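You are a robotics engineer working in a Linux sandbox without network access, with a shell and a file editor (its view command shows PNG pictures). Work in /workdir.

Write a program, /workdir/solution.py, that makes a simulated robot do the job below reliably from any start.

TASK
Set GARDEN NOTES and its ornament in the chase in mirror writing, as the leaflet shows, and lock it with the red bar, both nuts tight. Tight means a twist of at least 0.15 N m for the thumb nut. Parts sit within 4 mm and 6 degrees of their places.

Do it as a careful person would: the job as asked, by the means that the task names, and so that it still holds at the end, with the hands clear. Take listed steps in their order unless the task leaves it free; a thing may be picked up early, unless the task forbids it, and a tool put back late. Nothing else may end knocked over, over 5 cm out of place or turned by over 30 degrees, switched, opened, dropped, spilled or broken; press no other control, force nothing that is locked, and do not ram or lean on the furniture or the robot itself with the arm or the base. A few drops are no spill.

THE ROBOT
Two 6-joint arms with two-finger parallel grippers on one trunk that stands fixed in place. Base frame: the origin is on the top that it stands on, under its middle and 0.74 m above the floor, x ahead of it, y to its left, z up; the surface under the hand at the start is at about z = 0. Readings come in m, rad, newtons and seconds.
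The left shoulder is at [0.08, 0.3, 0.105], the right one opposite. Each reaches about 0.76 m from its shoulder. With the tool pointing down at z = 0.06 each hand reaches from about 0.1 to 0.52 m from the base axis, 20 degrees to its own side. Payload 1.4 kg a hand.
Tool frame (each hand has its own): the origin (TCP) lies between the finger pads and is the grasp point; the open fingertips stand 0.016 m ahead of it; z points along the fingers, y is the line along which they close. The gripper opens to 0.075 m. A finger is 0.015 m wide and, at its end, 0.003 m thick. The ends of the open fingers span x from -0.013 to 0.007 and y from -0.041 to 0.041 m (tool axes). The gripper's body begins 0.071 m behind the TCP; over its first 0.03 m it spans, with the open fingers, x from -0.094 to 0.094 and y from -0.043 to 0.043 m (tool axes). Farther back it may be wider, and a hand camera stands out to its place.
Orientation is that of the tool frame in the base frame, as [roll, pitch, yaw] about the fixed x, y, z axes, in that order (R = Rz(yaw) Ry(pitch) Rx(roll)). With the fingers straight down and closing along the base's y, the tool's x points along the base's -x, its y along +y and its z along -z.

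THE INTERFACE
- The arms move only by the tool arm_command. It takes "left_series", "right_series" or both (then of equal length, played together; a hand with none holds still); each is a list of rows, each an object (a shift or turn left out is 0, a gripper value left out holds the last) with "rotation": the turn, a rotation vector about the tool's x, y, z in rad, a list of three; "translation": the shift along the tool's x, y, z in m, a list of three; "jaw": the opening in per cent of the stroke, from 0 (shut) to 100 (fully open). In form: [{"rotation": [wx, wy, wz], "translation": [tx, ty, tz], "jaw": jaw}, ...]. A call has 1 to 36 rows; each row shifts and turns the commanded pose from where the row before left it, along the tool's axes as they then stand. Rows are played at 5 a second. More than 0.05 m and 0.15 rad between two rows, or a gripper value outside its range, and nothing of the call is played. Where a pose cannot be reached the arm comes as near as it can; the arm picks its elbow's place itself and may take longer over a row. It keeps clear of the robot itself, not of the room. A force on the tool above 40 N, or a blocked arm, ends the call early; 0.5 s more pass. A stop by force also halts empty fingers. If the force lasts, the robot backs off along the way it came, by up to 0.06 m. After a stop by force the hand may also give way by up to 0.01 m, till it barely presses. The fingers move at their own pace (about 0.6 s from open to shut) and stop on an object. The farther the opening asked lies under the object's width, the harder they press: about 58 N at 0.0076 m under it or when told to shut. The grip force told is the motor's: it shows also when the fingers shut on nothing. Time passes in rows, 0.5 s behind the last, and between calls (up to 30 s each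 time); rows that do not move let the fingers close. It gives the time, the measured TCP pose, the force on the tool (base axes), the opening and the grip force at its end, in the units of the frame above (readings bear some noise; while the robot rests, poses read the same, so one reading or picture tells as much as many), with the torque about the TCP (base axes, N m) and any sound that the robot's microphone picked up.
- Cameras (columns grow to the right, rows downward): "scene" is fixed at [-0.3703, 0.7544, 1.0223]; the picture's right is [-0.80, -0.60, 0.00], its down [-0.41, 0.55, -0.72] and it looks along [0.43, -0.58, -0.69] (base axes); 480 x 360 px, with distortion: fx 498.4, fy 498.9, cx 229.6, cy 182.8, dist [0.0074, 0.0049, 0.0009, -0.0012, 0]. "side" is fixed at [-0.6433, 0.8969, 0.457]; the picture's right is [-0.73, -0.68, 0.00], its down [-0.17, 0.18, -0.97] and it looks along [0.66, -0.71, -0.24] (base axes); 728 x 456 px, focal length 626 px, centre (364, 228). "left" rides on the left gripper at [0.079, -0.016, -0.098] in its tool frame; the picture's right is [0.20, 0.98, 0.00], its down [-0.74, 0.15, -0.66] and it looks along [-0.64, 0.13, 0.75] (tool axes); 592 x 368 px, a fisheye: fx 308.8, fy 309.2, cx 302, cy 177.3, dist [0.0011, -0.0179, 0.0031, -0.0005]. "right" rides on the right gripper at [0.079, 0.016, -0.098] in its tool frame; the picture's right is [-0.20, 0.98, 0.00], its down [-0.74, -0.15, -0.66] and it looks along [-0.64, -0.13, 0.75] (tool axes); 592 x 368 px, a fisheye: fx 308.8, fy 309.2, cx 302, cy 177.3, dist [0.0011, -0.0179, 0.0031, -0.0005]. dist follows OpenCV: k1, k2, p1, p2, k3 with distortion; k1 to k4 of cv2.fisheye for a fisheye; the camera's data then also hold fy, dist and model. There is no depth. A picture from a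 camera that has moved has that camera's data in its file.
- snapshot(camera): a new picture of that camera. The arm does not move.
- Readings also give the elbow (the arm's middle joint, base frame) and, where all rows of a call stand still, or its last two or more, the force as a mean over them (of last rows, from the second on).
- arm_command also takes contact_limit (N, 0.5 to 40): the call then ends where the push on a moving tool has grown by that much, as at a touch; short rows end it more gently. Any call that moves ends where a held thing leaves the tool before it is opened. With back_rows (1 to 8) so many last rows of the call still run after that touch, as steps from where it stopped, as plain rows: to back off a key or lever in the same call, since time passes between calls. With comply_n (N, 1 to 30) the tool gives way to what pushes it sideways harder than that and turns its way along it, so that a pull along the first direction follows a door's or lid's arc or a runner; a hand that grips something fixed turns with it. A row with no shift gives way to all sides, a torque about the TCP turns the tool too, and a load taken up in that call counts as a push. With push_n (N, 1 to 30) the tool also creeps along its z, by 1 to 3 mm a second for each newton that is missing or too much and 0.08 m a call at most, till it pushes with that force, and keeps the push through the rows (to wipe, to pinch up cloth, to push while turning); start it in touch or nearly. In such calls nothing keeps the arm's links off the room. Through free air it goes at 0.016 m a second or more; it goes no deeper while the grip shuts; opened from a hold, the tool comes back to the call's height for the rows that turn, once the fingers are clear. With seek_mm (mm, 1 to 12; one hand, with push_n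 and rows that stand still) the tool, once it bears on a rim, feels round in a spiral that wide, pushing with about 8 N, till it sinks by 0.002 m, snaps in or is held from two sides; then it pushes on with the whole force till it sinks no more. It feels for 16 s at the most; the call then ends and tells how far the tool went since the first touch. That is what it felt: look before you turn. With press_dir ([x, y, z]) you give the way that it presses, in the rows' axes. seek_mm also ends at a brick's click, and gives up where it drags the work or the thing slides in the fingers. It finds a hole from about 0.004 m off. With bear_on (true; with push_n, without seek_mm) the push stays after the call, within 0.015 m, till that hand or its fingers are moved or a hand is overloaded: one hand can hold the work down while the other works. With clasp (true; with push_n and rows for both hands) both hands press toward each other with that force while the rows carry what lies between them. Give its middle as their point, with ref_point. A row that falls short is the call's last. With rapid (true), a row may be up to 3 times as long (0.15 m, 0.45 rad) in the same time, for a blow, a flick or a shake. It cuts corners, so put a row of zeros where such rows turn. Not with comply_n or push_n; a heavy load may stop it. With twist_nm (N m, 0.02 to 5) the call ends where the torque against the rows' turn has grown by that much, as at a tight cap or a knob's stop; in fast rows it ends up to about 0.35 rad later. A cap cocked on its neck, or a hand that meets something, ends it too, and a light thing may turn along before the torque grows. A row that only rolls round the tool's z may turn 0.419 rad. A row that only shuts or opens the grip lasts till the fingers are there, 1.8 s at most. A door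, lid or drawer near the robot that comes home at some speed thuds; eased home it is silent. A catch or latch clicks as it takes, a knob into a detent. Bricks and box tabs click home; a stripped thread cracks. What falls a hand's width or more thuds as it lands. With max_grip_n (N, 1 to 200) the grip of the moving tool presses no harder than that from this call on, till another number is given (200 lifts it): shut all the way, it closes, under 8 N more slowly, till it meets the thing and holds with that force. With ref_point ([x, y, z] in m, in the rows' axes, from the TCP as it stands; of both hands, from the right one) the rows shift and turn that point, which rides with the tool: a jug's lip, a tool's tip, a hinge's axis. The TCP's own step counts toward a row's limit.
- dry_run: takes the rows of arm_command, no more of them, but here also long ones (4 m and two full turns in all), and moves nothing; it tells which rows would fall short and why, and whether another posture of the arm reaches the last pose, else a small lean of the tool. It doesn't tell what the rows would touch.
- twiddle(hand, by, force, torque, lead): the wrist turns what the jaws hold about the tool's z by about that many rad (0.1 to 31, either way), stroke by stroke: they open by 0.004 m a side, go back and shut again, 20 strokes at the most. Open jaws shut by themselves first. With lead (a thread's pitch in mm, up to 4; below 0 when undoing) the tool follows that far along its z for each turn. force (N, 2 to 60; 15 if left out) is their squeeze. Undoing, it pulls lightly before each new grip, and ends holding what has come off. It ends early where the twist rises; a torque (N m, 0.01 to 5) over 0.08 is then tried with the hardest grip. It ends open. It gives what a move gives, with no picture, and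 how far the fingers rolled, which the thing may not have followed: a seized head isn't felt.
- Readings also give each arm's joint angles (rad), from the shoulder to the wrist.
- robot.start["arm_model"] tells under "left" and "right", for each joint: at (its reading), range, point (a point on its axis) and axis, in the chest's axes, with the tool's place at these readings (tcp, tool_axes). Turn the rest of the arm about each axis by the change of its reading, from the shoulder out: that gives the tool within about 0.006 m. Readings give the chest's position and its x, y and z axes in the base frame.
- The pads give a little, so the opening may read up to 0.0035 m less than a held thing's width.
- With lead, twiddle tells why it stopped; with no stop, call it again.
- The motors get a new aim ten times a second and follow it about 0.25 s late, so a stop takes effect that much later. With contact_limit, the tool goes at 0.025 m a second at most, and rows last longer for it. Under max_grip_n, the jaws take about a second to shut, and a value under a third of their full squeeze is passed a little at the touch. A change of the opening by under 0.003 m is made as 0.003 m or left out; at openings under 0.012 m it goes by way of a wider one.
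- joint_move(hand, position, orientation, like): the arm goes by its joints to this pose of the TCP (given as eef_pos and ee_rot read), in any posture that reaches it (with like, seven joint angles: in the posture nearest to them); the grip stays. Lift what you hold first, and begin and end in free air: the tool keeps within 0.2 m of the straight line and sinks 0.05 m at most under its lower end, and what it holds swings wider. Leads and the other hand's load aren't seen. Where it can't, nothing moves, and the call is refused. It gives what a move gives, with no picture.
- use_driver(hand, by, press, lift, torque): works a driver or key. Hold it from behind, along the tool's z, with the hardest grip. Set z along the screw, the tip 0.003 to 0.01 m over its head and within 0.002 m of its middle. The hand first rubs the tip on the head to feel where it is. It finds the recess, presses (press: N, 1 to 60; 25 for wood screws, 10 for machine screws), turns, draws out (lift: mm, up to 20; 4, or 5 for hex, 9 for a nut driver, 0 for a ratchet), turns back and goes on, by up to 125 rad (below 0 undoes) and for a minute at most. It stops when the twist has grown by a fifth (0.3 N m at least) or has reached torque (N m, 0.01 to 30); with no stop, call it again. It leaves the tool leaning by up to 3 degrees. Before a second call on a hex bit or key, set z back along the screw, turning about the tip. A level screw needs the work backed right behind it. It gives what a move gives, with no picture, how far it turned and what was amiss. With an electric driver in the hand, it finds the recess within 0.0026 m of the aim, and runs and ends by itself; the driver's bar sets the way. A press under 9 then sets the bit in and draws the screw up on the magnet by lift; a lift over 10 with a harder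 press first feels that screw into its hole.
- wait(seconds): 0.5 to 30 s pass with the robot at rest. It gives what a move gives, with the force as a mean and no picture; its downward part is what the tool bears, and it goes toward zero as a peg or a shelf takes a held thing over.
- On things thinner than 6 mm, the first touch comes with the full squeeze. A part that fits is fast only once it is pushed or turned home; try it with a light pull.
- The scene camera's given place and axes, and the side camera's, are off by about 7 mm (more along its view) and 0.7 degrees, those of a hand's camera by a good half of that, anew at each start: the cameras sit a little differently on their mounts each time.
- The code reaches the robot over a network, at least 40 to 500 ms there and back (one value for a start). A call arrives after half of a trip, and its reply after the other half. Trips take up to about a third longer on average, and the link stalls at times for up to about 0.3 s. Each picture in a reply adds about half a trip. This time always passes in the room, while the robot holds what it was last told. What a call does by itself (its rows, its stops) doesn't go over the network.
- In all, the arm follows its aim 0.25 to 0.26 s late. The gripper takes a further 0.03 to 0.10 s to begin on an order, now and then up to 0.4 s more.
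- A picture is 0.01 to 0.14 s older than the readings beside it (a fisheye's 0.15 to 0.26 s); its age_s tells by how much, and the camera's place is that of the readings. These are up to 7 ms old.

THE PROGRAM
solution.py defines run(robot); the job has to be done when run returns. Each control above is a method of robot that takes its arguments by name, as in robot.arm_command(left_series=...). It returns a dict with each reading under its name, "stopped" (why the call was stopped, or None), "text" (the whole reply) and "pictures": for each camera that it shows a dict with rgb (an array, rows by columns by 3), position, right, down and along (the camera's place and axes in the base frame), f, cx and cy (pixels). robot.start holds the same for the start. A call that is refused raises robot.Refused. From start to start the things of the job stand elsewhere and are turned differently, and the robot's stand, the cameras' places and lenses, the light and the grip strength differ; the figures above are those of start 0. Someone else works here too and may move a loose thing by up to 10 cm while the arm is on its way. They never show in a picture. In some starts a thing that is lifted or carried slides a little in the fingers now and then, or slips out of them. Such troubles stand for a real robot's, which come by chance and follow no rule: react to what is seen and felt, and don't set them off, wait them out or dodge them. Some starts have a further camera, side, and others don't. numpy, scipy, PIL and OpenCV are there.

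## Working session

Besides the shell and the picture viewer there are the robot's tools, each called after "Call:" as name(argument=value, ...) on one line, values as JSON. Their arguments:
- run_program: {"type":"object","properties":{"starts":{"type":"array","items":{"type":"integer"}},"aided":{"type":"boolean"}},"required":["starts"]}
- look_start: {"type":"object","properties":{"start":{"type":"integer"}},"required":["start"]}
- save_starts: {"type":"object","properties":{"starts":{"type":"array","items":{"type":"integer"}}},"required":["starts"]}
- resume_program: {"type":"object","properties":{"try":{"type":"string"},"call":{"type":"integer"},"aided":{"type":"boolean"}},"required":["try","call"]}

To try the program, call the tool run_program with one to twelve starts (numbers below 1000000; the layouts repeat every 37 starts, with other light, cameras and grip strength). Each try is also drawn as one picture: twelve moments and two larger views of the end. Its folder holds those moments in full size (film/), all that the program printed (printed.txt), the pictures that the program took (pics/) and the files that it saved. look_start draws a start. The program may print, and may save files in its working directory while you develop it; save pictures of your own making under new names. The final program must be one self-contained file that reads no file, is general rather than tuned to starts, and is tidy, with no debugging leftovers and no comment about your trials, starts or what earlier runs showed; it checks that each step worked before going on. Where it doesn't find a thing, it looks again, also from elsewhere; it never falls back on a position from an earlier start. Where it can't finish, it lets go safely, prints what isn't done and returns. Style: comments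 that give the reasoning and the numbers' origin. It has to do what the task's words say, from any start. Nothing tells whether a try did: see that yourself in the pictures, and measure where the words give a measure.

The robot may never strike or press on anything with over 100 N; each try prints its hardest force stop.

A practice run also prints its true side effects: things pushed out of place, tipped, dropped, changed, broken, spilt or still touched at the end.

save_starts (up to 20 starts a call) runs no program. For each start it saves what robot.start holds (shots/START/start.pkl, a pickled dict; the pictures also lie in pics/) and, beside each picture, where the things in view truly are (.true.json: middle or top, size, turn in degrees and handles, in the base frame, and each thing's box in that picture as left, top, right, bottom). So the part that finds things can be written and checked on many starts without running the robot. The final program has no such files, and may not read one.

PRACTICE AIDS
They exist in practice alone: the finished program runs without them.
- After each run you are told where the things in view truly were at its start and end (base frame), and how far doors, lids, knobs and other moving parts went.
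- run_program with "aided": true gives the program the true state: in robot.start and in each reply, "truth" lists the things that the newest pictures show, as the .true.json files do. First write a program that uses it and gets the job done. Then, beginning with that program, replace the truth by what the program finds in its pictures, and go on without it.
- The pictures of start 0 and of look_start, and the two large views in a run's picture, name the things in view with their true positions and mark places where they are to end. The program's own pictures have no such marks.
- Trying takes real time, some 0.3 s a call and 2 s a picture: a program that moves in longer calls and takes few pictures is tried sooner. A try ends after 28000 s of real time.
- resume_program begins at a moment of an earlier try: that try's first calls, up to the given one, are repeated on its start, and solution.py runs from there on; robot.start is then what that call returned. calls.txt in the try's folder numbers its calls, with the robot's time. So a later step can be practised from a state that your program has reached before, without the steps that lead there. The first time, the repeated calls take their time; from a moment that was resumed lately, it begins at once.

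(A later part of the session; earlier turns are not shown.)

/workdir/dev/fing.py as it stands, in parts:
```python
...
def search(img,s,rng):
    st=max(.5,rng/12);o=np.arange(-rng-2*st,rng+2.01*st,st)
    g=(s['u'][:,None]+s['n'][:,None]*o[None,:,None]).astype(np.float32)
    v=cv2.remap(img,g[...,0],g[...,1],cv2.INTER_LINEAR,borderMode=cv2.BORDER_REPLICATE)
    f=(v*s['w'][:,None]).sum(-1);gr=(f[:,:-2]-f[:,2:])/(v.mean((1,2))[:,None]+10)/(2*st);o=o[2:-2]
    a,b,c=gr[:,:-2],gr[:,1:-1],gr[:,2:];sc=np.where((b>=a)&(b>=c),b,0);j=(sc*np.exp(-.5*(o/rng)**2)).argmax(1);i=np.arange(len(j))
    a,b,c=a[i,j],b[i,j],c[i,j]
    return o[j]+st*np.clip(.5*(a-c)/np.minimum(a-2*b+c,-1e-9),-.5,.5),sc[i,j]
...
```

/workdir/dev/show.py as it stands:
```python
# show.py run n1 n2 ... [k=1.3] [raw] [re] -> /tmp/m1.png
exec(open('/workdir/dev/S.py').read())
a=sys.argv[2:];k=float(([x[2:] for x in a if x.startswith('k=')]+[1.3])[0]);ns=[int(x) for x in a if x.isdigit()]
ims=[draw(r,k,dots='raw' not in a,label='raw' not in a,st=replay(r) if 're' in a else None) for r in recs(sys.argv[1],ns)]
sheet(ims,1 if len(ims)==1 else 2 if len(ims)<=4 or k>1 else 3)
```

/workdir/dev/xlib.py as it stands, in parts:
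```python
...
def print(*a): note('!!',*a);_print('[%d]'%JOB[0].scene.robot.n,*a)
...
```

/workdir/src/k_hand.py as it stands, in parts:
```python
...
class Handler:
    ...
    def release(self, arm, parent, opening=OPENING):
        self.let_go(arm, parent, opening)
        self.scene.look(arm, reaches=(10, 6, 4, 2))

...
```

```bash
cd /workdir; cat src/g_find.py src/f_world.py
```

```text
# ---------------------------------------------------------------- finding

def stencils(kind, cell, count, size):
    """Top views of a part at count turns, size mm wide, with cell mm to a pixel."""
    shade = {INK: 1, STICK: 1, RED: 1, PLATE: 0.6, WALL: -1, HOLE: kind == "nut"}
    cells, found = int(size / cell) // 2 * 2 + 1, []
    for angle in np.arange(count) * PERIOD[kind] / count:
        image = np.zeros((cells * 4, cells * 4), np.float32)
        for prism in SHAPES[kind]:
            loops = [loop @ turn(Z, angle)[:2, :2].T * 4 / cell + cells * 2 - 0.5 for loop in prism.loops]
            cv2.fillPoly(image, [np.int32(loop * 8) for loop in loops], float(shade.get(prism.material, 0)), shift=3)
        image = cv2.GaussianBlur(cv2.resize(image, (cells, cells), interpolation=cv2.INTER_AREA), (0, 0), 0.6)
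        # Long parts are cut out with a margin of 12 mm, so that their neighbours don't count.
        x, y, wide, high = cv2.boundingRect(np.uint8(np.abs(image) > 0.3))
        x, y = (max(0, min(a, cells - a - b) - int(12 / cell)) for a, b in ((x, wide), (y, high)))
        found.append((kind, angle, image[y:cells - y, x:cells - x]))
    return found


def inkiness(r, g, b):
    """Wood and table are yellow, ink is not, even where it shines. Only what lies near wood counts."""
    yellow, window = r - 0.7 * b, np.ones((13, 13), np.uint8)
    around = cv2.morphologyEx(yellow, cv2.MORPH_CLOSE, window)
    wood = cv2.blur((r - b) / (r + b + 6), (2, 2)) > 0.1
    return (around - yellow) / (np.abs(around) + 12) * cv2.dilate(np.uint8(wood), window, iterations=2)


def redness(r, g, b):
    return (r - g) / (r + g + 6)


def dimness(image):
    around = cv2.morphologyEx(image, cv2.MORPH_CLOSE, np.ones((11, 11), np.uint8))
    return (around - image) / (around + 12)


def hollowness(r, g, b):
    """Brass loses its colour where it shines, so a nut is found by its dark hole."""
    return dimness(g)


def coolness(r, g, b):
    return np.clip((b - r) / (b + r + 6) / 0.12, 0, 1) * np.clip(2 * g / np.median(g) - 1.5, -0.6, 0.5)


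# For each family: height and cell (mm) of the top view, the measure, its range on the part, the least correlation,
# the least share in view, and the stencils.
FAMILIES = [
    (22, 1.5, inkiness, (0.2, 1), 0.75, 0.97, [s for k in WIDTH for s in stencils(k, 1.5, round(PERIOD[k] / DEG / 10), 44)]),
    (6, 2.5, redness, (0.06, 0.21), 0.65, 0.7, stencils("stick", 2.5, 45, 185)),
    (5, 2.5, redness, (0.23, 1), 0.65, 0.75, stencils("bar", 2.5, 45, 185)),
    (NUT_TOP, 1, hollowness, (0.25, 1), 0.75, 0.97, stencils("nut", 1, 1, 17)),
    (10, 4, coolness, (0.1, 1), 0.7, 0.6, stencils("chase", 4, 60, 280)),
]


def top_view(view, height, cell, reach=0.3):
    """The picture laid on a level plane round the camera: colours, where they count, and the first cell's place."""
    eye = view.camera[:3, 3]
    steps = np.arange(-reach, reach, cell)
    points = np.stack([*np.meshgrid(steps + eye[X], steps + eye[Y]), np.full((len(steps),) * 2, height)], -1)
    pixels, good = view.shows(points, view.camera)
    x, y, wide, high = cv2.boundingRect(np.uint8(good))
    window = slice(y, y + max(high, 1)), slice(x, x + max(wide, 1))
    return View.pick(view.rgb, pixels[window]), good[window], points[y, x]


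def try_out(view, kind, pose):
    """Fit a lone part to the picture: the share of its outline that is found (the worst side counts
    half), and its pose. A long part may have one end hidden."""
    thing, spread = Thing(kind, inverse(view.camera) @ pose), np.array([0.005, 0.005, 0.01, 0.04, 0.04, 0.15])
    total = np.zeros(6)
    for reach in (8, 5, 3, 2, 2):
        edges = Edges(view, [thing], [thing.local], reach)
        slopes = edges.slopes @ thing.local[:3, :3]
        rows = np.c_[slopes, np.cross(apply(inverse(thing.local), edges.points), slopes)] * edges.weights[:, None]
        step = np.linalg.solve(rows.T @ rows + np.diag(spread ** -2),
                               rows.T @ (edges.offsets * edges.weights) - total / spread ** 2)
        thing.nudge(step)
        total += step
    support, sides = edges.support(0)
    return (support + min(sides.values())) / 2 if len(sides) + (kind in LONG) >= 4 else 0.0, view.camera @ thing.local


def raggedness(view, kind, pose):
    """How unevenly the picture's edges lie along the outline of a block's face; a sharp fit scatters by 0.4 pixels."""
    local = inverse(view.camera) @ try_out(view, kind, pose)[1]
    edges = Edges(view, [Thing(kind, local)], [local], 3)
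    offsets = edges.offsets[edges.inky]
    return np.log1p(((offsets - np.median(offsets)) / 0.4) ** 2).mean() if len(offsets) > 30 else np.nan


def sight(view, kinds, known=()):
    """The parts in the picture that are of these kinds or their families: (kind, pose, share of outline found).

    A block with close neighbours is unlike its stencil. So known blocks are blanked out, and with them the bright
    gaps between blocks, where the chase's bluish floor passes for ink."""
    found = []
    for height, cell, measure, (least, most), alike, in_view, family in FAMILIES:
        if not any(kind in kinds for kind, _, _ in family):
            continue
        colours, good, origin = top_view(view, height * MM, cell * MM)
        if good.sum() < 100:
            continue
        colours[~good] = np.median(colours[good, 1])
        # What is hidden speaks neither for a part nor against it.
        image = np.float32(np.where(good, measure(*cv2.split(colours)), least / 2))
        if known and measure is inkiness:
            image[good & (dimness(colours[..., 0]) < 0.1)] = 0
            for thing in known:
                corners = (apply(thing.pose, footprint(thing.kind)) - origin)[:, :2] / (cell * MM)
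                cv2.fillConvexPoly(image, np.int32(np.rint(corners)), 0)
        # A faint grain keeps the correlation from finding shapes in blank areas.
        grainy = image + np.float32(np.indices(image.shape).sum(0) % 2 * least / 3)
        best = np.zeros(image.shape, np.float32)
        for _, _, stencil in family:
            padded = np.pad(grainy, [(n // 2, n // 2) for n in stencil.shape])
            best = np.maximum(best, cv2.matchTemplate(padded, stencil, cv2.TM_CCOEFF_NORMED))
        apart = np.ones((min(family[0][2].shape),) * 2, np.uint8)
        for peak in np.argwhere((best > alike) & (best == cv2.dilate(best, apart)))[:, ::-1]:
            guesses = []
            for kind, angle, stencil in family:
                patch = cv2.getRectSubPix(grainy, np.add(stencil.shape[::-1], 4), peak.astype(float))
                _, likeness, _, corner = cv2.minMaxLoc(cv2.matchTemplate(patch, stencil, cv2.TM_CCOEFF_NORMED))
                guesses.append((likeness, kind, angle, peak + corner - 2, stencil))
            guesses.sort(key=lambda guess: -guess[0])
            cells = np.argwhere(guesses[0][4] > 0.55)[:, ::-1] + peak - np.array(guesses[0][4].shape[::-1]) // 2
            values, shown = View.pick(image, cells), View.pick(np.uint8(good), cells) > 0
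            if shown.mean() < in_view or not least < np.median(values[shown]) < most:
                continue
            # D, G and O, or S and the leaf either way up, correlate much alike; their outlines tell them apart.
            tried = []
            for likeness, kind, angle, middle, _ in guesses:
                new = all(kind != k or abs(wrap(angle - yaw_of(p), PERIOD[k])) > 40 * DEG for k, p, _ in tried)
                if new and len(tried) < 4 and likeness > guesses[0][0] - 0.1:
                    share, pose = try_out(view, kind, shift(*(origin[:2] + middle * cell * MM)) @ turn(Z, angle))
                    tried.append((kind, pose, share))
            found += [entry for entry in sorted(tried, key=lambda entry: entry[2])[-1:] if entry[2] > 0.5]
    return found


# ---------------------------------------------------------------- tracking

def lying(place, angle):
    """The uncertainty of a part that lies flat."""
    return np.array([place, place, 0.0002, 0.003, 0.003, angle])


def sliding(place, angle):
    """The uncertainty that a push along the table adds."""
    return np.array([place, place, 0, 0, 0, angle])


class Thing:
    """A part, with its pose in the frame of what carries it: the table (None), the chase or a hand."""

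    def __init__(self, kind, local, parent=None):
        self.kind, self.local, self.parent = kind, local, parent
        self.shown, self.support, self.best, self.votes = 0, 0.0, 0.0, 0.0
        self.seen_from, self.doubted = [], False
        self.outline = sum(len(prism.outline) for prism in SHAPES[kind] if prism.material != WOOD)

    @property
    def pose(self):
        return self.local if self.parent is None else self.parent.pose @ self.local

    def nudge(self, step):
        self.local = self.local @ pose_of(step)

    @property
    def confirmed(self):
        """Did the last picture show enough of its outline, and where the model has it? A letter can half fit one
        stroke off, so more is asked of what is in doubt."""
        return self.shown >= 12 and self.support > (0.5 if self.sure and not self.doubted else 0.68)

    @property
    def sure(self):
        """Seen from two places 4 cm apart, and once clearly. True parts mostly show 0.8 to 0.95 of their outline,
        chance likenesses in the leaflet or in other things up to 0.74."""
        return bool(self.best > 0.78 and length(np.ptp(self.seen_from, axis=0)) > 0.04)


def carry_over(pose):
    """Turns a small step of a frame into the step of another frame that is fixed to it at this pose."""
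    back = pose[:3, :3].T
    return np.block([[back, back @ np.cross(pose[:3, 3], np.eye(3))], [np.zeros((3, 3)), back]])


def cast(things, poses, rays):
    """For rays from the camera, with the things' poses in its frame: reach, material and index of what is met."""
    reach, material, owner = np.full(len(rays), np.inf), np.full(len(rays), TABLE), np.full(len(rays), -1)
    for index, (thing, pose) in enumerate(zip(things, poses)):
        eye, local = inverse(pose)[:3, 3], rays @ pose[:3, :3] + 1e-12
        size = length(SHAPES[thing.kind][0].high) + 0.003
        k = np.flatnonzero(eye @ eye - (local @ eye) ** 2 < size ** 2)
        for prism in SHAPES[thing.kind] if len(k) else ():
            met = prism.hit(eye, local[k])
            nearer = met < reach[k]
            reach[k[nearer]], material[k[nearer]], owner[k[nearer]] = met[nearer], prism.material, index
    return reach, material, owner


class Edges:
    """The points of the things' outlines that a picture should show, and what it shows there."""

    def __init__(self, view, things, poses, reach, blur=INK_BLUR):
        rows = []
        for index, (thing, pose) in enumerate(zip(things, poses)):
            for prism in SHAPES[thing.kind]:
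                points, tangents, quarters = prism.silhouette(inverse(pose)[:3, 3])
                labels = np.tile((index, prism.material), (len(points), 1))
                rows.append(np.c_[apply(pose, points), tangents @ pose[:3, :3].T, labels, quarters])
        rows = np.vstack(rows)
        pixels, normals = view.edge_pixels(rows[:, :3], rows[:, 3:6])
        k = np.flatnonzero(View.pick(view.hidden, pixels[:, None] + [[-3], [3]] * normals[:, None], 1).max(1) == 0)
        probes = np.vstack([pixels[k] + d * normals[k] for d in (-1.5, 1.5)])
        depth, material, met = (a.reshape(2, -1) for a in cast(things, poses, view.rays(probes)))
        owner, inside, quarter = rows[k, 6:].astype(int).T
        contrasts = CONTRAST[inside, material[1]]
        clear = (met[0] == owner) & (material[0] == inside) & contrasts.any(1) & (depth.min(0) > length(rows[k, :3]) - 0.015)
        k = k[clear]
        self.points, self.pixels, self.normals = rows[k, :3], pixels[k], normals[k]
        self.owner, self.quarter, self.inky = owner[clear], quarter[clear], inside[clear] == INK
        self.offsets = self.steepness = np.zeros(0)
        if len(k):
            self.offsets, self.steepness = view.find_edges(self.pixels, self.normals, contrasts[clear], reach)
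        self.offsets = self.offsets + blur * self.inky
        self.weights = edge_weights(self.offsets, self.steepness, reach)
        self.slopes = view.slopes(self.points, self.normals)

    def support(self, index):
        """How well a thing's outline is found, from 0 to 1: in all, and on each of its sides that shows.

        An edge may be 1.2 pixels off, or 0.6 mm where that is more."""
        own = self.owner == index
        allowed = np.maximum(1.2, 0.0006 * length(self.slopes[own]))
        fit = np.exp(-(self.offsets[own] / allowed) ** 2) * np.clip(self.steepness[own] / 0.06, 0, 1)
        sides = {q: fit[self.quarter[own] == q].mean() for q in range(4) if np.sum(self.quarter[own] == q) >= 4}
        return (fit.mean() if sides else 0.0), sides


class World:
    """A Kalman filter over both arms' errors and all parts' poses."""

    def __init__(self, arms):
        self.arms, self.things = list(arms), []
        self.covariance = np.diag(np.concatenate([arm.SPREAD for arm in arms]) ** 2)

    def span(self, node):
        size = len(ArmModel.SPREAD)
        if node in self.arms:
            return np.arange(size) + size * self.arms.index(node)
        return np.arange(6) + size * len(self.arms) + 6 * self.things.index(node)

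    def add(self, thing, spread):
        self.things.append(thing)
        self.covariance = np.pad(self.covariance, (0, 6))
        self.loosen(thing, spread)

    def remove(self, thing):
        span = self.span(thing)
        self.covariance = np.delete(np.delete(self.covariance, span, 0), span, 1)
        self.things.remove(thing)

    def loosen(self, thing, spread):
        span = self.span(thing)
        self.covariance[span, span] += np.square(spread)

    def put(self, thing, parent, local, spread):
        """The thing now rides on parent, and only this is known of its pose."""
        self.remove(thing)
        thing.parent, thing.local, thing.shown = parent, local, 0
        self.add(thing, spread)

    def turn_round(self, thing):
        thing.local = thing.local @ turn(Z, np.pi)
        signs = np.ones(len(self.covariance))
        signs[self.span(thing)] = -1, -1, 1, -1, -1, 1
        self.covariance *= np.outer(signs, signs)

    def age_slack(self, arm):
        """The slack is forgotten over about 0.3 rad of joint travel, and in part by any move."""
        kept = 0.9 * np.exp(-length(arm.joints - arm.seen_at) / 0.3)
        span = self.span(arm)[arm.SLACK]
        arm.errors[arm.SLACK] *= kept
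        self.covariance[span] *= kept
        self.covariance[:, span] *= kept
        self.covariance[span, span] += (1 - kept ** 2) * arm.SPREAD[arm.SLACK] ** 2
        arm.seen_at = arm.joints

    def poses_in(self, arm):
        back = inverse(arm.pose @ arm.mount)
        return [back @ thing.pose for thing in self.things]

    def rows(self, arm, sensitivity, poses, points, slopes, owner):
        """How the pixel measures of points on the things change with the filter's state."""
        rows = np.zeros((len(points), len(self.covariance)))
        for index in np.unique(owner):
            k, thing = np.flatnonzero(owner == index), self.things[index]
            local = slopes[k] @ poses[index][:3, :3]
            own = np.c_[local, np.cross(apply(inverse(poses[index]), points[k]), local)]
            rows[np.ix_(k, self.span(thing))] = own
            if thing.parent in self.things:
                rows[np.ix_(k, self.span(thing.parent))] = own @ carry_over(thing.local)
            if thing.parent is not arm:
                rows[np.ix_(k, self.span(arm))] = -own @ carry_over(arm.mount @ poses[index]) @ sensitivity
        return rows

    def update(self, arm, view, reaches, sightings=()):
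        """Fit arm and things to the picture's edges, from coarse to fine. Sightings (thing, point on it, pixel)
        only lead the fit near enough to begin."""
        if not self.things:
            return
        sensitivity, prior = arm.sensitivity(), np.linalg.inv(self.covariance)
        total, blur = np.zeros(len(prior)), self.span(arm)[arm.BLUR]

        def solve(rows, offsets, weights):
            rows = rows * weights[:, None]
            information = prior + rows.T @ rows
            step = np.linalg.solve(information, rows.T @ (offsets * weights) - prior @ total)
            total[:] += step
            for node in self.arms + self.things:
                node.nudge(step[self.span(node)])
            return information

        for tolerance in (30, 10, 4, 2) if sightings else ():
            poses = self.poses_in(arm)
            owner = np.repeat([self.things.index(thing) for thing, _, _ in sightings], 2)
            points = np.array([apply(poses[i], point) for i, (_, point, _) in zip(owner[::2], sightings)])
            offsets = np.array([pixel for _, _, pixel in sightings]) - view.project(points)
            points = np.repeat(points, 2, 0)
            slopes = view.slopes(points, np.tile(np.eye(2), (len(sightings), 1)))
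            solve(self.rows(arm, sensitivity, poses, points, slopes, owner), offsets.ravel(),
                  np.repeat(1 / np.hypot(1, length(offsets) / tolerance), 2))
        information = prior
        for last, reach in zip([False] * len(reaches) + [True], [*reaches, 2]):
            poses = self.poses_in(arm)
            edges = Edges(view, self.things, poses, reach, INK_BLUR - arm.errors[arm.BLUR])
            for index, thing in enumerate(self.things if reach == 2 else ()):
                thing.shown, (thing.support, sides) = np.sum(edges.owner == index), edges.support(index)
                ends = [sides[q] for q in (0, 2) if q in sides]
                if ends and thing.kind in ("stick", "bar"):
                    # Misplaced lengthwise, it would still fit along its long sides.
                    thing.support = min(thing.support, 0.2 + 2 * max(ends))
                if last and not thing.confirmed:
                    edges.weights[edges.owner == index] = 0
            rows = self.rows(arm, sensitivity, poses, edges.points, edges.slopes, edges.owner)
            rows[:, blur] = edges.inky
            information = solve(rows, edges.offsets, edges.weights)
        covariance = np.linalg.inv(information)
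        self.covariance = (covariance + covariance.T) / 2
        # Errors of the models are the same along an edge, so no picture may settle a part for good.
        view.camera = arm.pose @ arm.mount
        for thing in self.things:
            if thing.confirmed:
                thing.doubted = False
                self.loosen(thing, sliding(0.0002, 0.0002 / length(SHAPES[thing.kind][0].high)))
                thing.seen_from.append(view.camera[:3, 3])
                thing.best = max(thing.best, thing.support * (thing.shown > 0.3 * thing.outline))
```

```bash
cd /workdir; cat src/j_plan.py
```

```text
# ---------------------------------------------------------------- planning

# Parts are carried with their feet this high, which clears the type in the chase (31 mm).
CARRY = 0.045
# The jaws open by this much more than a part's width.
OPENING = 0.012
# In the points that risks are counted in below: what setting a part down and taking it anew costs, and what is too much.
REGRASP = 3
TOO_RISKY = 35
# How high the fingertips stay over a part's foot (mm): over the sticks for a block, on the knurled head for a nut.
TIP_HEIGHT = dict.fromkeys(WIDTH, 14) | dict(stick=5, bar=3, nut=6)
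# The ways to try round an arm's foot, each with its points: drawn in or out, bowed off the wall, turning early or late.
WAYS = sorted((6 * abs(dip) + 6 * bow + 1 - end + begin, dip, bow, begin, end) for dip in (0, 0.05, 0.1, 0.16, -0.06)
              for bow in (0, 0.07) for begin, end in ((0, 1), (0, 0.65), (0.35, 1), (0.25, 0.75)))
# The camera post at the base's origin, as balls.
POST = np.array([(0, 0, z, 0.05 if z < 0.1 else 0.03) for z in np.arange(0, 0.5, 0.03)])

Grip = namedtuple("Grip", "pose span quarter tilt slide lean")
Move = namedtuple("Move", "cost arm thing symmetry grip spot")


def grip_on(kind, quarter, tilt, slide, lean):
    """The tool's pose on a part: turned by so many quarters, tilted about the closing line, slid off the middle.

    With a lean to the side, the jaws rock the part up on an edge. The upper finger must still meet it, so they go lower."""
    # Tilted, a corner of the fingertip (7 mm from its middle) comes lowest.
    height = (TIP_HEIGHT[kind] * (0.6 if lean else 1) + 7 * abs(np.sin(tilt))) * MM
    pose = turn(Z, quarter * np.pi / 2) @ shift(slide, 0, height) @ turn(Y, tilt) @ DOWN @ shift(z=-TIP)
    return Grip(pose, 2 * SHAPES[kind][0].high[X if quarter % 2 else Y], quarter, tilt, slide, lean)


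@functools.cache
def grips_on(kind, leans=(0,)):
    quarters = range(4) if kind in WIDTH else [0] if kind == "nut" else [0, 2]
    return [grip_on(kind, quarter, tilt * DEG, slide, lean * DEG) for quarter in quarters for lean in leans
            for tilt in (*range(-32, 33, 8), 36, 40) for slide in ((0, -0.05, 0.05) if kind in LONG else [0])]


def awkwardness(grip):
    return (grip.tilt / (20 * DEG)) ** 2 + 0.5 * (grip.quarter % 2) + 2 * bool(grip.slide) + 4 * bool(grip.lean)


def symmetries(kind):
    return [turn(Z, angle) for angle in np.arange(0, 6.2, max(PERIOD[kind], 30 * DEG))]


@functools.cache
def finger_points(opening):
    """Points on the outer faces of the fingers' lower 38 mm."""
    sections = finger_corners(opening)[:, 1:5, 2:]
    edges = np.concatenate([np.linspace(sections[:, i], sections[:, i + 1], 4)[:-1] for i in range(3)])
    return np.linspace(edges[:, :, 0], edges[:, :, 1], 6).reshape(-1, 3)


@functools.cache
def body_points(opening, sign):
    """Points on the rest of the hand (mm), as the side camera shows it: the fingers' roots, the rail and the camera."""
    half = opening / MM / 2
    slabs = [((-58, 7), 0, half + 21, [-44]), ((-88, -40, 7), 0, half + 26, [-62]),
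             ((-94, -59, -24, 12), 0, 43, [-71, -101]), ((68, 105), 16 * sign, 14, [-92, -124])]
    return np.array([(x, middle + y, z) for xs, middle, wide, zs in slabs
                     for x in xs for y in np.linspace(-wide, wide, 5) for z in zs]) * MM


def outline_points(kind):
    corners = footprint(kind)
    return np.linspace(corners, np.roll(corners, 1, 0), 4 if length(corners[0]) < 0.04 else 12).reshape(-1, 3)


def gap(balls, others):
    return (length(balls[:, None, :3] - others[:, :3]) - balls[:, None, 3] - others[:, 3]).min()


def posture(heading, shoulder, side, lean):
    """The hand high over the table, turned to a side (1, -1 or 0). Its camera looks outward, or with a lean down."""
    return np.array([heading, shoulder, 1.63 - shoulder, 1.5, -side * lean, side * 90 * DEG])


PARKED = np.array([0, -0.6, 2.05, 1.5, 0, 0])


class Room:
    """What a hand has to keep clear of, as the scene now stands, and the ways to move a part through it."""

    def __init__(self, scene, moving=None):
        self.scene, self.wall = scene, scene.wall()
        boxes = [(thing.pose, prism.low, prism.high) for thing in scene.things for prism in SHAPES[thing.kind]
                 if thing is not moving and thing.parent not in scene.arms and prism.material != HOLE]
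        boxes += [(raised(arm.foot, -0.105), [-0.04, -0.1, 0], [0.04, 0.1, 0.008]) for arm in scene.arms]
        self.backs = np.array([inverse(pose) for pose, _, _ in boxes])
        self.low, self.high = (np.array([box[i] for box in boxes])[:, None] for i in (1, 2))
        # The leaflet and other things stand round the parts. No picture tells how tall they are, so the
        # hand keeps over the area that the parts were spread on, or near the robot, as far as it can.
        self.area = cv2.morphologyEx(np.pad(scene.used, 30), cv2.MORPH_CLOSE, disc(0.14))[30:-30, 30:-30]
        home = (GRID[..., X] < 0.2) & (np.abs(GRID[..., Y]) < 0.4)
        self.outside = cv2.distanceTransform(np.uint8((self.area == 0) & ~home), cv2.DIST_L2, 5) * CELL
        self.parked = {arm: np.vstack([POST] + [a.balls(PARKED) for a in scene.arms if a is not arm]) for arm in scene.arms}

    def clearance(self, points):
        local = points @ self.backs[:, :3, :3].transpose(0, 2, 1) + self.backs[:, None, :3, 3]
        return np.maximum(self.low - local, local - self.high).max(2).min()

    def straying(self, points):
        """How far points go beyond the parts' area. The higher they are, the farther they may, as the leaflet leans
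        back; high up, the room over the arms' start is free as well."""
        aloft = (points[:, Z] > 0.15) & (points[:, X] < 0.45) & (np.abs(points[:, Y]) < 0.42)
        beyond = on_map(self.outside, points, 1).ravel() - 0.3 * np.clip(points[:, Z] - 0.04, 0, 0.12)
        return (beyond * ~aloft).max()

    def risk(self, arm, joints, opening, points, margin=0.014):
        """Points for a posture: for the hand's body or the given points nearing parts or straying, for anything
        coming within margin of the wall, and for nearing the robot."""
        tool, balls = arm.tool_at(joints), arm.balls(joints)
        body = body_points(round(opening, 3), arm.sign)
        to_self = arm.own_gap(joints, np.vstack([body, points]))
        body, points = apply(tool, body), apply(tool, points)
        # The body is 0.13 m from the fingertips, where 3 degrees make 7 mm.
        to_parts = min(self.clearance(body) - 0.007, self.clearance(points))
        points = np.vstack([body, points])
        to_wall = min(points[:, Y].min(), (balls[6:20, Y] - balls[6:20, 3]).min()) - self.wall
        lacks = np.array([(0.005 - to_parts) / 0.002, (self.straying(points) - 0.02) / 0.025, 3.5 * (1 - to_wall / margin),
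                          (0.014 - to_self) / 0.004, (0.02 - gap(balls[6:], self.parked[arm])) / 0.015])
        return np.sum(np.maximum(0, lacks) ** 2)

    def cost(self, arm, tool, opening, fingers=True, rise=CARRY):
        """Points for working at a pose and rising from it."""
        joints = arm.joints_for(tool)
        if leeway(joints).min() < 0.04:
            return np.inf
        # Up there the pose need not be exact.
        spare = np.minimum(leeway(joints), leeway(arm.joints_for(raised(tool, rise))) + 0.05)
        if spare.min() < 0.04:
            return np.inf
        strain = (max(0, 0.2 - spare.min()) / 0.12) ** 2 + (max(0, 0.6 - spare[2]) / 0.25) ** 2
        strain += 8 * sum(np.abs(tool - barred).max() < 0.05 for barred in arm.barred)
        return strain + self.risk(arm, joints, opening, finger_points(round(opening, 3)) if fingers else [(0, 0, -0.07)])

    def way(self, arm, tool):
        """The postures of the safest arc to a pose. On the move the hand strays from its way, so it keeps a wider margin."""
        points = finger_points(round(arm.width, 3))[:24]
        if arm.held:
            points = np.vstack([points, apply(arm.held.local, outline_points(arm.held.kind))])
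        floor = min(apply(pose, points)[:, Z].min() for pose in (arm.pose, tool))
        least, best = np.inf, None
        for cost, *shape in WAYS:
            if cost < least:
                postures = arm.arc(tool, points, *shape)
                for joints in postures[:-1]:
                    if cost < least:
                        sag = max(0, floor - apply(arm.tool_at(joints), points)[:, Z].min())
                        cost += 0.3 * self.risk(arm, joints, arm.width, points, 0.03) + (sag / 0.01) ** 2
                if cost < least:
                    least, best = cost, postures
        return best

    def taking(self, arm, kind, pose, grip):
        """The least cost of this grip on a part, and the part's turn that goes with it: a symmetry and the lean."""
        edge = turn(Z, grip.quarter * np.pi / 2) @ shift(y=-np.sign(grip.lean) * grip.span / 2)
        turns = [same @ edge @ turn(X, grip.lean) @ inverse(edge) for same in symmetries(kind)]
        costs = [self.cost(arm, pose @ turned @ grip.pose, grip.span + OPENING) for turned in turns]
        return min(costs) + awkwardness(grip), turns[np.argmin(costs)]

    def spots(self, kind, start, end):
        """Free places on the table for a part, each with the detour by it, the shortest first."""
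        free = (self.area > 0) & (cv2.erode(self.scene.bare, disc(0.02)) >= 0) & (length(GRID[..., :2]) > 0.11)
        places = GRID[::2, ::2][free[::2, ::2]]
        detours = length(places - start[:3, 3]) + length(places - end[:3, 3])
        outline, free = outline_points(kind), np.float32(free)
        for index in np.argsort(detours):
            for angle in np.arange(0, 6.2 if kind != "nut" else 0.1, 30 * DEG):
                spot = shift(*places[index]) @ turn(Z, angle)
                points = apply(spot, outline) + [0, 0, 0.004]
                if self.clearance(points) > 0.018 and on_map(free, points).min() > 0.5 and np.abs(spot - start).max() > 0.02:
                    yield spot, 3 * detours[index]

    def setting_down(self, arm, spot, grip):
        return self.cost(arm, spot @ grip.pose, grip.span + OPENING)

    def takes(self, thing, banned):
        """Every way of taking a part. Leaning to the side is for where no upright way is good."""
        takes = {}
        for leans in (0,), (-13, 13):
            if all(move.cost > 4 for move in takes.values()):
                for arm, grip in itertools.product(self.scene.arms, grips_on(thing.kind, leans)):
                    cost, turned = self.taking(arm, thing.kind, thing.pose, grip)
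                    key = arm, *grip[2:]
                    takes[key] = Move(cost + sum(dread(key, failed) for failed in banned), arm, thing, turned, grip, None)
        return takes

    def next_move(self, thing, finals, goal, banned):
        """The best move of a part: to its goal, or first to a spot where it lies better or the other hand gets it.

        finals: (cost, arm, grip) for each way of setting it in at the goal."""
        takes = self.takes(thing, banned)
        moves = [move._replace(cost=move.cost + cost) for cost, arm, grip in finals for move in [takes[arm, *grip[2:]]]]
        best = min(moves, key=lambda move: move.cost, default=Move(np.inf, *[None] * 5))
        firsts = few_best(takes.values(), lambda move: (move.cost, move.arm, move.grip))
        lasts = few_best(finals, lambda final: (final[0] + awkwardness(final[2]), *final[1:]))
        if not firsts or not lasts:
            return best
        least = REGRASP + firsts[0].cost + min(cost for cost, _, _ in lasts) - 3 * length((thing.pose - goal)[:3, 3])
        for spot, detour in self.spots(thing.kind, thing.pose, goal):
            if least + detour + 0.5 > best.cost:
                break
            first = min((move._replace(cost=move.cost + self.setting_down(move.arm, spot, move.grip), spot=spot)
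                         for move in firsts), key=lambda move: move.cost)
            total = first.cost + REGRASP + detour - 3 * length((thing.pose - goal)[:3, 3])
            if total < best.cost:
                total += min(cost + self.taking(arm, thing.kind, spot, grip)[0] for cost, arm, grip in lasts)
            if total < best.cost:
                best = first._replace(cost=total)
        return best


def dread(way, failed):
    """Points for a way of taking (arm, quarter, tilt, slide, lean) that is like one which has failed."""
    return 0.7 * (way[0] is failed[0]) + 1.2 * (way[:2] == failed[:2]) + 1.5 * (way == failed)


def few_best(entries, describe):
    """The cheapest entry for each arm and way round, upright or tilted, if it is within 3 points of the best."""
    chosen, entries = {}, sorted(entries, key=lambda entry: describe(entry)[0])
    for entry in entries:
        cost, arm, grip = describe(entry)
        if cost < describe(entries[0])[0] + 3:
            chosen.setdefault((arm, grip.quarter, np.sign(grip.tilt)), entry)
    return list(chosen.values())[:6]
```

```bash
cd /workdir; cat > dev/yshort.py <<'E'
import re,sys,glob,numpy as np
num=lambda s:[float(x) for x in s.split()]
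rows=[]
for p in sys.argv[1:]:
  for f in sorted(glob.glob(f'runs/{p}*/log.txt')):
    held=None;tk=None;H=None;T=None;Hs=None
    for l in open(f):
        if l.startswith('TAKE'): tk=l.split()[1:5]
        if m:=re.search(r'held\[([^]]*)\]',l): held=num(m[1])
        if 'set_block.shake' in l and (m:=re.search(r'H\[([^]]*)\]',l)): Hs=num(m[1])
        if 'work.set_block ' in l and (m:=re.search(r'H\[([^]]*)\]',l)): H=num(m[1])
        if 'set_block.release.let_go' in l and (m:=re.search(r'T\[([^]]*)\]',l)): T=num(m[1])
        if H and T and (l.startswith('DONE') or l.startswith('!!')):
            d=num(re.search(r'\[([^]]*)\]',l)[1]) if l.startswith('DONE') else [np.nan]*6
            rows.append((f.split('/')[1][-3:],*tk,held[2],Hs[1],Hs[2],H[1],T[1],d[0],d[1],l[:40].strip() if l[0]=='!' else ''));H=T=None
A=np.array([r[5:12] for r in rows]);print(len(A),'heldz Hs.y Hs.z H.y T.y dx dy');print(np.nanpercentile(A,[1,5,25,50,75,95,99],axis=0).round(1))
for r in rows:
    if r[12] or r[9]<-4 or r[11]<-2: print(*r)
E
python3 dev/yshort.py 029 031; python3 dev/show.py 031_start218 59 63 66 69 76 78 k=1.2
```

```text
70 heldz Hs.y Hs.z H.y T.y dx dy
[[-3.  -1.6  0.5 -2.9 -7.1 -0.4 -2.6]
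 [-1.8 -1.3  0.7 -2.  -4.9 -0.3 -1.4]
 [-0.7 -0.3  1.2 -0.8 -1.3 -0.  -0.4]
 [-0.1  0.3  1.8 -0.4 -0.3  0.2 -0.2]
 [ 0.4  1.   2.4 -0.2  0.3  0.4  0. ]
 [ 1.7  1.6  3.5  0.3  0.9  0.8  0.3]
 [ 2.1  1.8  4.4  0.7  1.6  1.5  0.4]]
218 D right 2 -8 -0.8 -1.7 2.4 -2.9 -7.0 nan nan !! D: the D lies 4 mm off its place
218 R right 2 -8 -1.8 -1.6 3.2 -2.9 -7.3 nan nan !! R: the R lies 4 mm off its place
218 A left 2 -24 0.4 -1.4 2.3 -2.6 -6.5 0.3 -2.6 
218 G right 2 0 -0.8 -0.3 1.2 -2.1 -6.4 0.5 -2.6 
218 T right 2 0 -3.4 0.5 4.7 -0.0 -1.4 nan nan !! T: the T lies 4 mm off its place
```

View /tmp/m1.png

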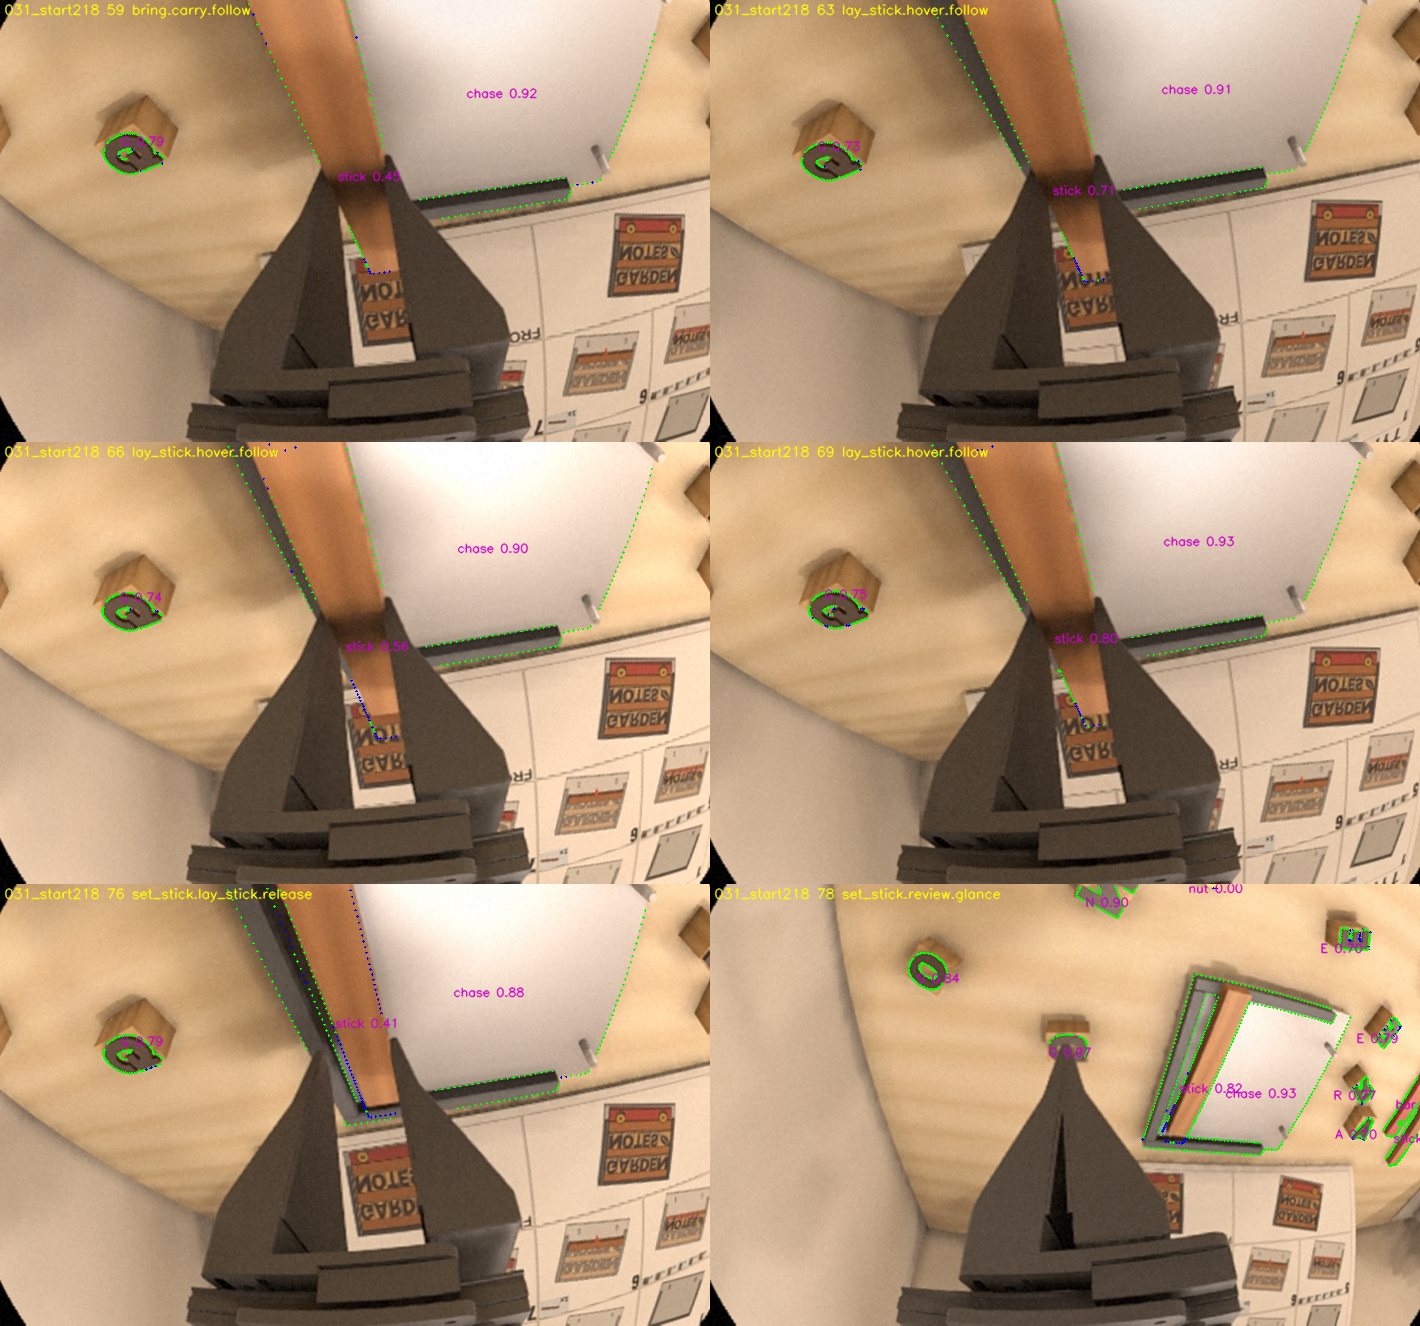

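```bash
cd /workdir; sed -n '108,136p' runs/031_start218/log.txt | cut -c1-150 | sed 's/lag \[[^]]*\]//'; grep -E 'DONE' runs/031_start218/log.txt | head -8; grep -E 'LOOK' runs/031_start218/log.txt | awk '$1>300 && $1<390' | cut -c1-120
```

```text
100 262 r set_stick.lay_stick.shake  H[ 2.7 -6.4  9.1  0.1  5.  -0.1]  F [2 0 0] M0.03 w19.8 
101 266 r work.set_stick.lay_stick  H[ 1.5 -7.3  4.9  0.1  1.3 -0.1]  F [-1  0  3] M0.03 w19.8 
102 267 r work.set_stick.lay_stick  H[ 1.3 -7.6  3.6  0.   0.6 -0.3]  F [-3 -1  6] M-0.02 w19.8 
103 269 r lay_stick.release.let_go  T[ 0.3 -7.9 22.2]  F [-4 -1  0] M0.00 w25.1 
104 270 r release.let_go.rise  T[ -0.5 -10.3  54.6]  F [ 0  0 -2] M-0.02 w25.1 
105 LOOK r set_stick.lay_stick.release 19 chase:142/0.87   
106 273 r set_stick.push_home.travel  T[ -2.6 -24.   51.8]  F [-3 -2 -1] M0.02 w0.0 
107 275 r push_home.lower.descend  T[  0.2 -26.2  20.7]  F [-1 -1  1] M0.00 w0.0 
108 278 r work.set_stick.push_home  T[ -1.1 -12.   20.5]  F [2 2 1] M0.02 w0.0 
109 280 r set_stick.push_home.shake  T[ -1.6 -12.9  21.4]  F [2 1 2] M-0.05 w0.0 
110 282 r work.set_stick.push_home  T[ -1.6 -20.6  21.9]  F [-3 -2  0] M0.03 w0.0 
111 284 r set_stick.push_home.rise  T[ -3.9 -21.3  63.7]  F [1 0 0] M0.03 w0.0 
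112 LOOK r work.set_stick.push_home 19 chase:117/0.91   
113 286 r set_stick.push_home.travel  T[ -0.1 -17.3  52.9]  F [1 0 0] M0.03 w0.0 
114 288 r push_home.lower.descend  T[  0.7 -18.5  20.6]  F [0 0 1] M0.02 w0.0 
115 290 r work.set_stick.push_home  T[  0.5 -11.8  20.5]  F [2 4 1] M0.04 w0.0 
116 293 r set_stick.push_home.shake  T[ -0.9 -12.2  20. ]  F [0 2 1] M0.03 w0.0 
117 294 r work.set_stick.push_home  T[ -2.5 -20.8  22.1]  F [-2 -2  0] M0.00 w0.0 
118 296 r set_stick.push_home.rise  T[ -4.2 -22.4  66.7]  F [2 2 0] M-0.01 w0.0 
119 LOOK r work.set_stick.push_home 19 chase:119/0.92   
120 299 r set_stick.push_home.travel  T[  0.4 -17.3  50.4]  F [3 2 0] M0.01 w0.0 
121 301 r push_home.lower.descend  T[  0.4 -17.2  19.2]  F [-1  0  0] M0.01 w0.0 
122 303 r work.set_stick.push_home  T[-0.5 -9.2 22.1]  F [1 5 2] M0.00 w0.0 
123 306 r set_stick.push_home.shake  T[ -0.6 -10.4  20.4]  F [3 4 1] M-0.01 w0.0 
124 308 r work.set_stick.push_home  T[ -1.9 -20.7  22. ]  F [-4 -2  0] M0.02 w0.0 
125 309 r set_stick.push_home.rise  T[ -4.  -21.2  63.9]  F [ 0  0 -2] M0.00 w0.0 
126 LOOK r work.set_stick.push_home 19 chase:117/0.92   
DONE 0 stick [ 0.   0.9  0.1 -0.1 -0.   1.2] 66/0.73
===== 1 N call 126 t 309 real 521 moves 415 pics 54 n 30 cpu 51
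DONE 0 stick [ 0.   0.9  0.1 -0.1 -0.   1.2] 66/0.73
DONE 1 N [ 0.3 -0.4  0.   0.   0.   0.9] 94/0.75
DONE 2 E [ 0.1 -0.   0.  -0.   0.  -0.4] 100/0.79
DONE 3 D [-0.4 -0.4  0.1 -0.   0.   0.3] 120/0.83
DONE 4 R [ 0.2 -0.3  0.1 -0.   0.   0.7] 118/0.78
DONE 5 A [ 0.3 -2.6 -0.  -0.   0.  -1. ] 97/0.77
DONE 6 G [ 0.5 -2.6  0.1 -0.   0.  -0.4] 126/0.76
DONE 7 stick [ 0.   0.   0.  -0.   0.  -0.1] 28/0.89
305 LOOK l set_block.hover.follow 19 chase:156/0.80 N:35/0.54 A*:58/0.93 held[-1.1  0.2  0.4  0.  -0.5 -0.2]  
316 LOOK l work.set_block.release 19 chase:141/0.86   
321 LOOK r take.take.confirm 19 chase:79/0.89 stick:14/0.50   
328 LOOK r set_block.hover.follow 19 chase:139/0.84 N:63/0.58 G*:93/0.75 held[ 1.8 -0.1 -0.8  0.3 -0.2  0.1]  
338 LOOK r work.set_block.release 19 chase:137/0.90 stick:36/0.58   
343 LOOK l take.take.confirm 19    
349 LOOK l put_down.carry.follow 19 chase:118/0.91 stick:36/0.59 stick*:58/0.97 held[-1.3  0.1 -0.8 -0.2  0.   0.1]  
353 LOOK l fetch.put_down.release 19 chase:96/0.93   
358 LOOK r take.take.confirm 19 chase:91/0.78 stick:45/0.55 N:43/0.43   
365 LOOK r bring.carry.follow 19 chase:103/0.91 stick:50/0.33 stick*:36/0.25 held[ 0.3  0.   0.4  0.  -0.  -0. ]  
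367 LOOK r lay_stick.hover.follow 19 chase:106/0.91 stick:54/0.36 stick*:39/0.96 held[-1.8  0.  -1.8 -0.   0.5 -0.2]  
375 LOOK r set_stick.lay_stick.release 19 chase:104/0.89   
382 LOOK r work.set_stick.push_home 19 chase:113/0.85   
387 LOOK l take.take.confirm 19 chase:70/0.90 stick:12/0.42   
```

```bash
cd /workdir; for f in runs/029*/log.txt runs/031*/log.txt; do echo -n "$(echo $f | cut -c15-17): "; grep -B1 'lay_stick.release.let_go' $f | grep 'lay_stick  H' | sed -E 's/.*H\[([^]]*)\].*F \[([^]]*)\].*/\1 \2/' | awk '{printf "x%.1f z%.1f p%.1f F%d | ", $1,$3,$5,$9}'; echo; done
```

```text
205: 
206: 
208: 
209: 
210: 
211: 
212: 
213: 
214: 
215: 
216: 
217: 
206: x-0.5 z1.2 p0.7 F1 | x1.3 z1.8 p-0.9 F-1 | x0.8 z0.9 p-0.6 F0 | 
212: x1.1 z3.2 p-0.9 F-2 | x0.4 z1.1 p-0.6 F0 | 
218: x0.0 z4.3 p0.9 F9 | x1.3 z3.6 p0.6 F6 | x-0.9 z0.5 p0.7 F0 | x-2.2 z1.0 p1.3 F0 | 
219: x0.7 z0.3 p-1.0 F-1 | x2.1 z1.9 p-1.0 F-1 | x-0.8 z-0.9 p0.7 F0 | 
221: x-1.1 z3.2 p0.7 F0 | x1.0 z1.5 p-0.8 F0 | x0.9 z1.7 p-0.7 F0 | 
222: x0.7 z2.1 p0.3 F-1 | x1.2 z2.5 p-0.8 F-1 | x0.2 z0.6 p-0.5 F-2 | 
```

```bash
cd /workdir; python3 dev/show.py 031_start218 305 316 349 367 382 387 k=1.2
```

```text
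(no output)
```

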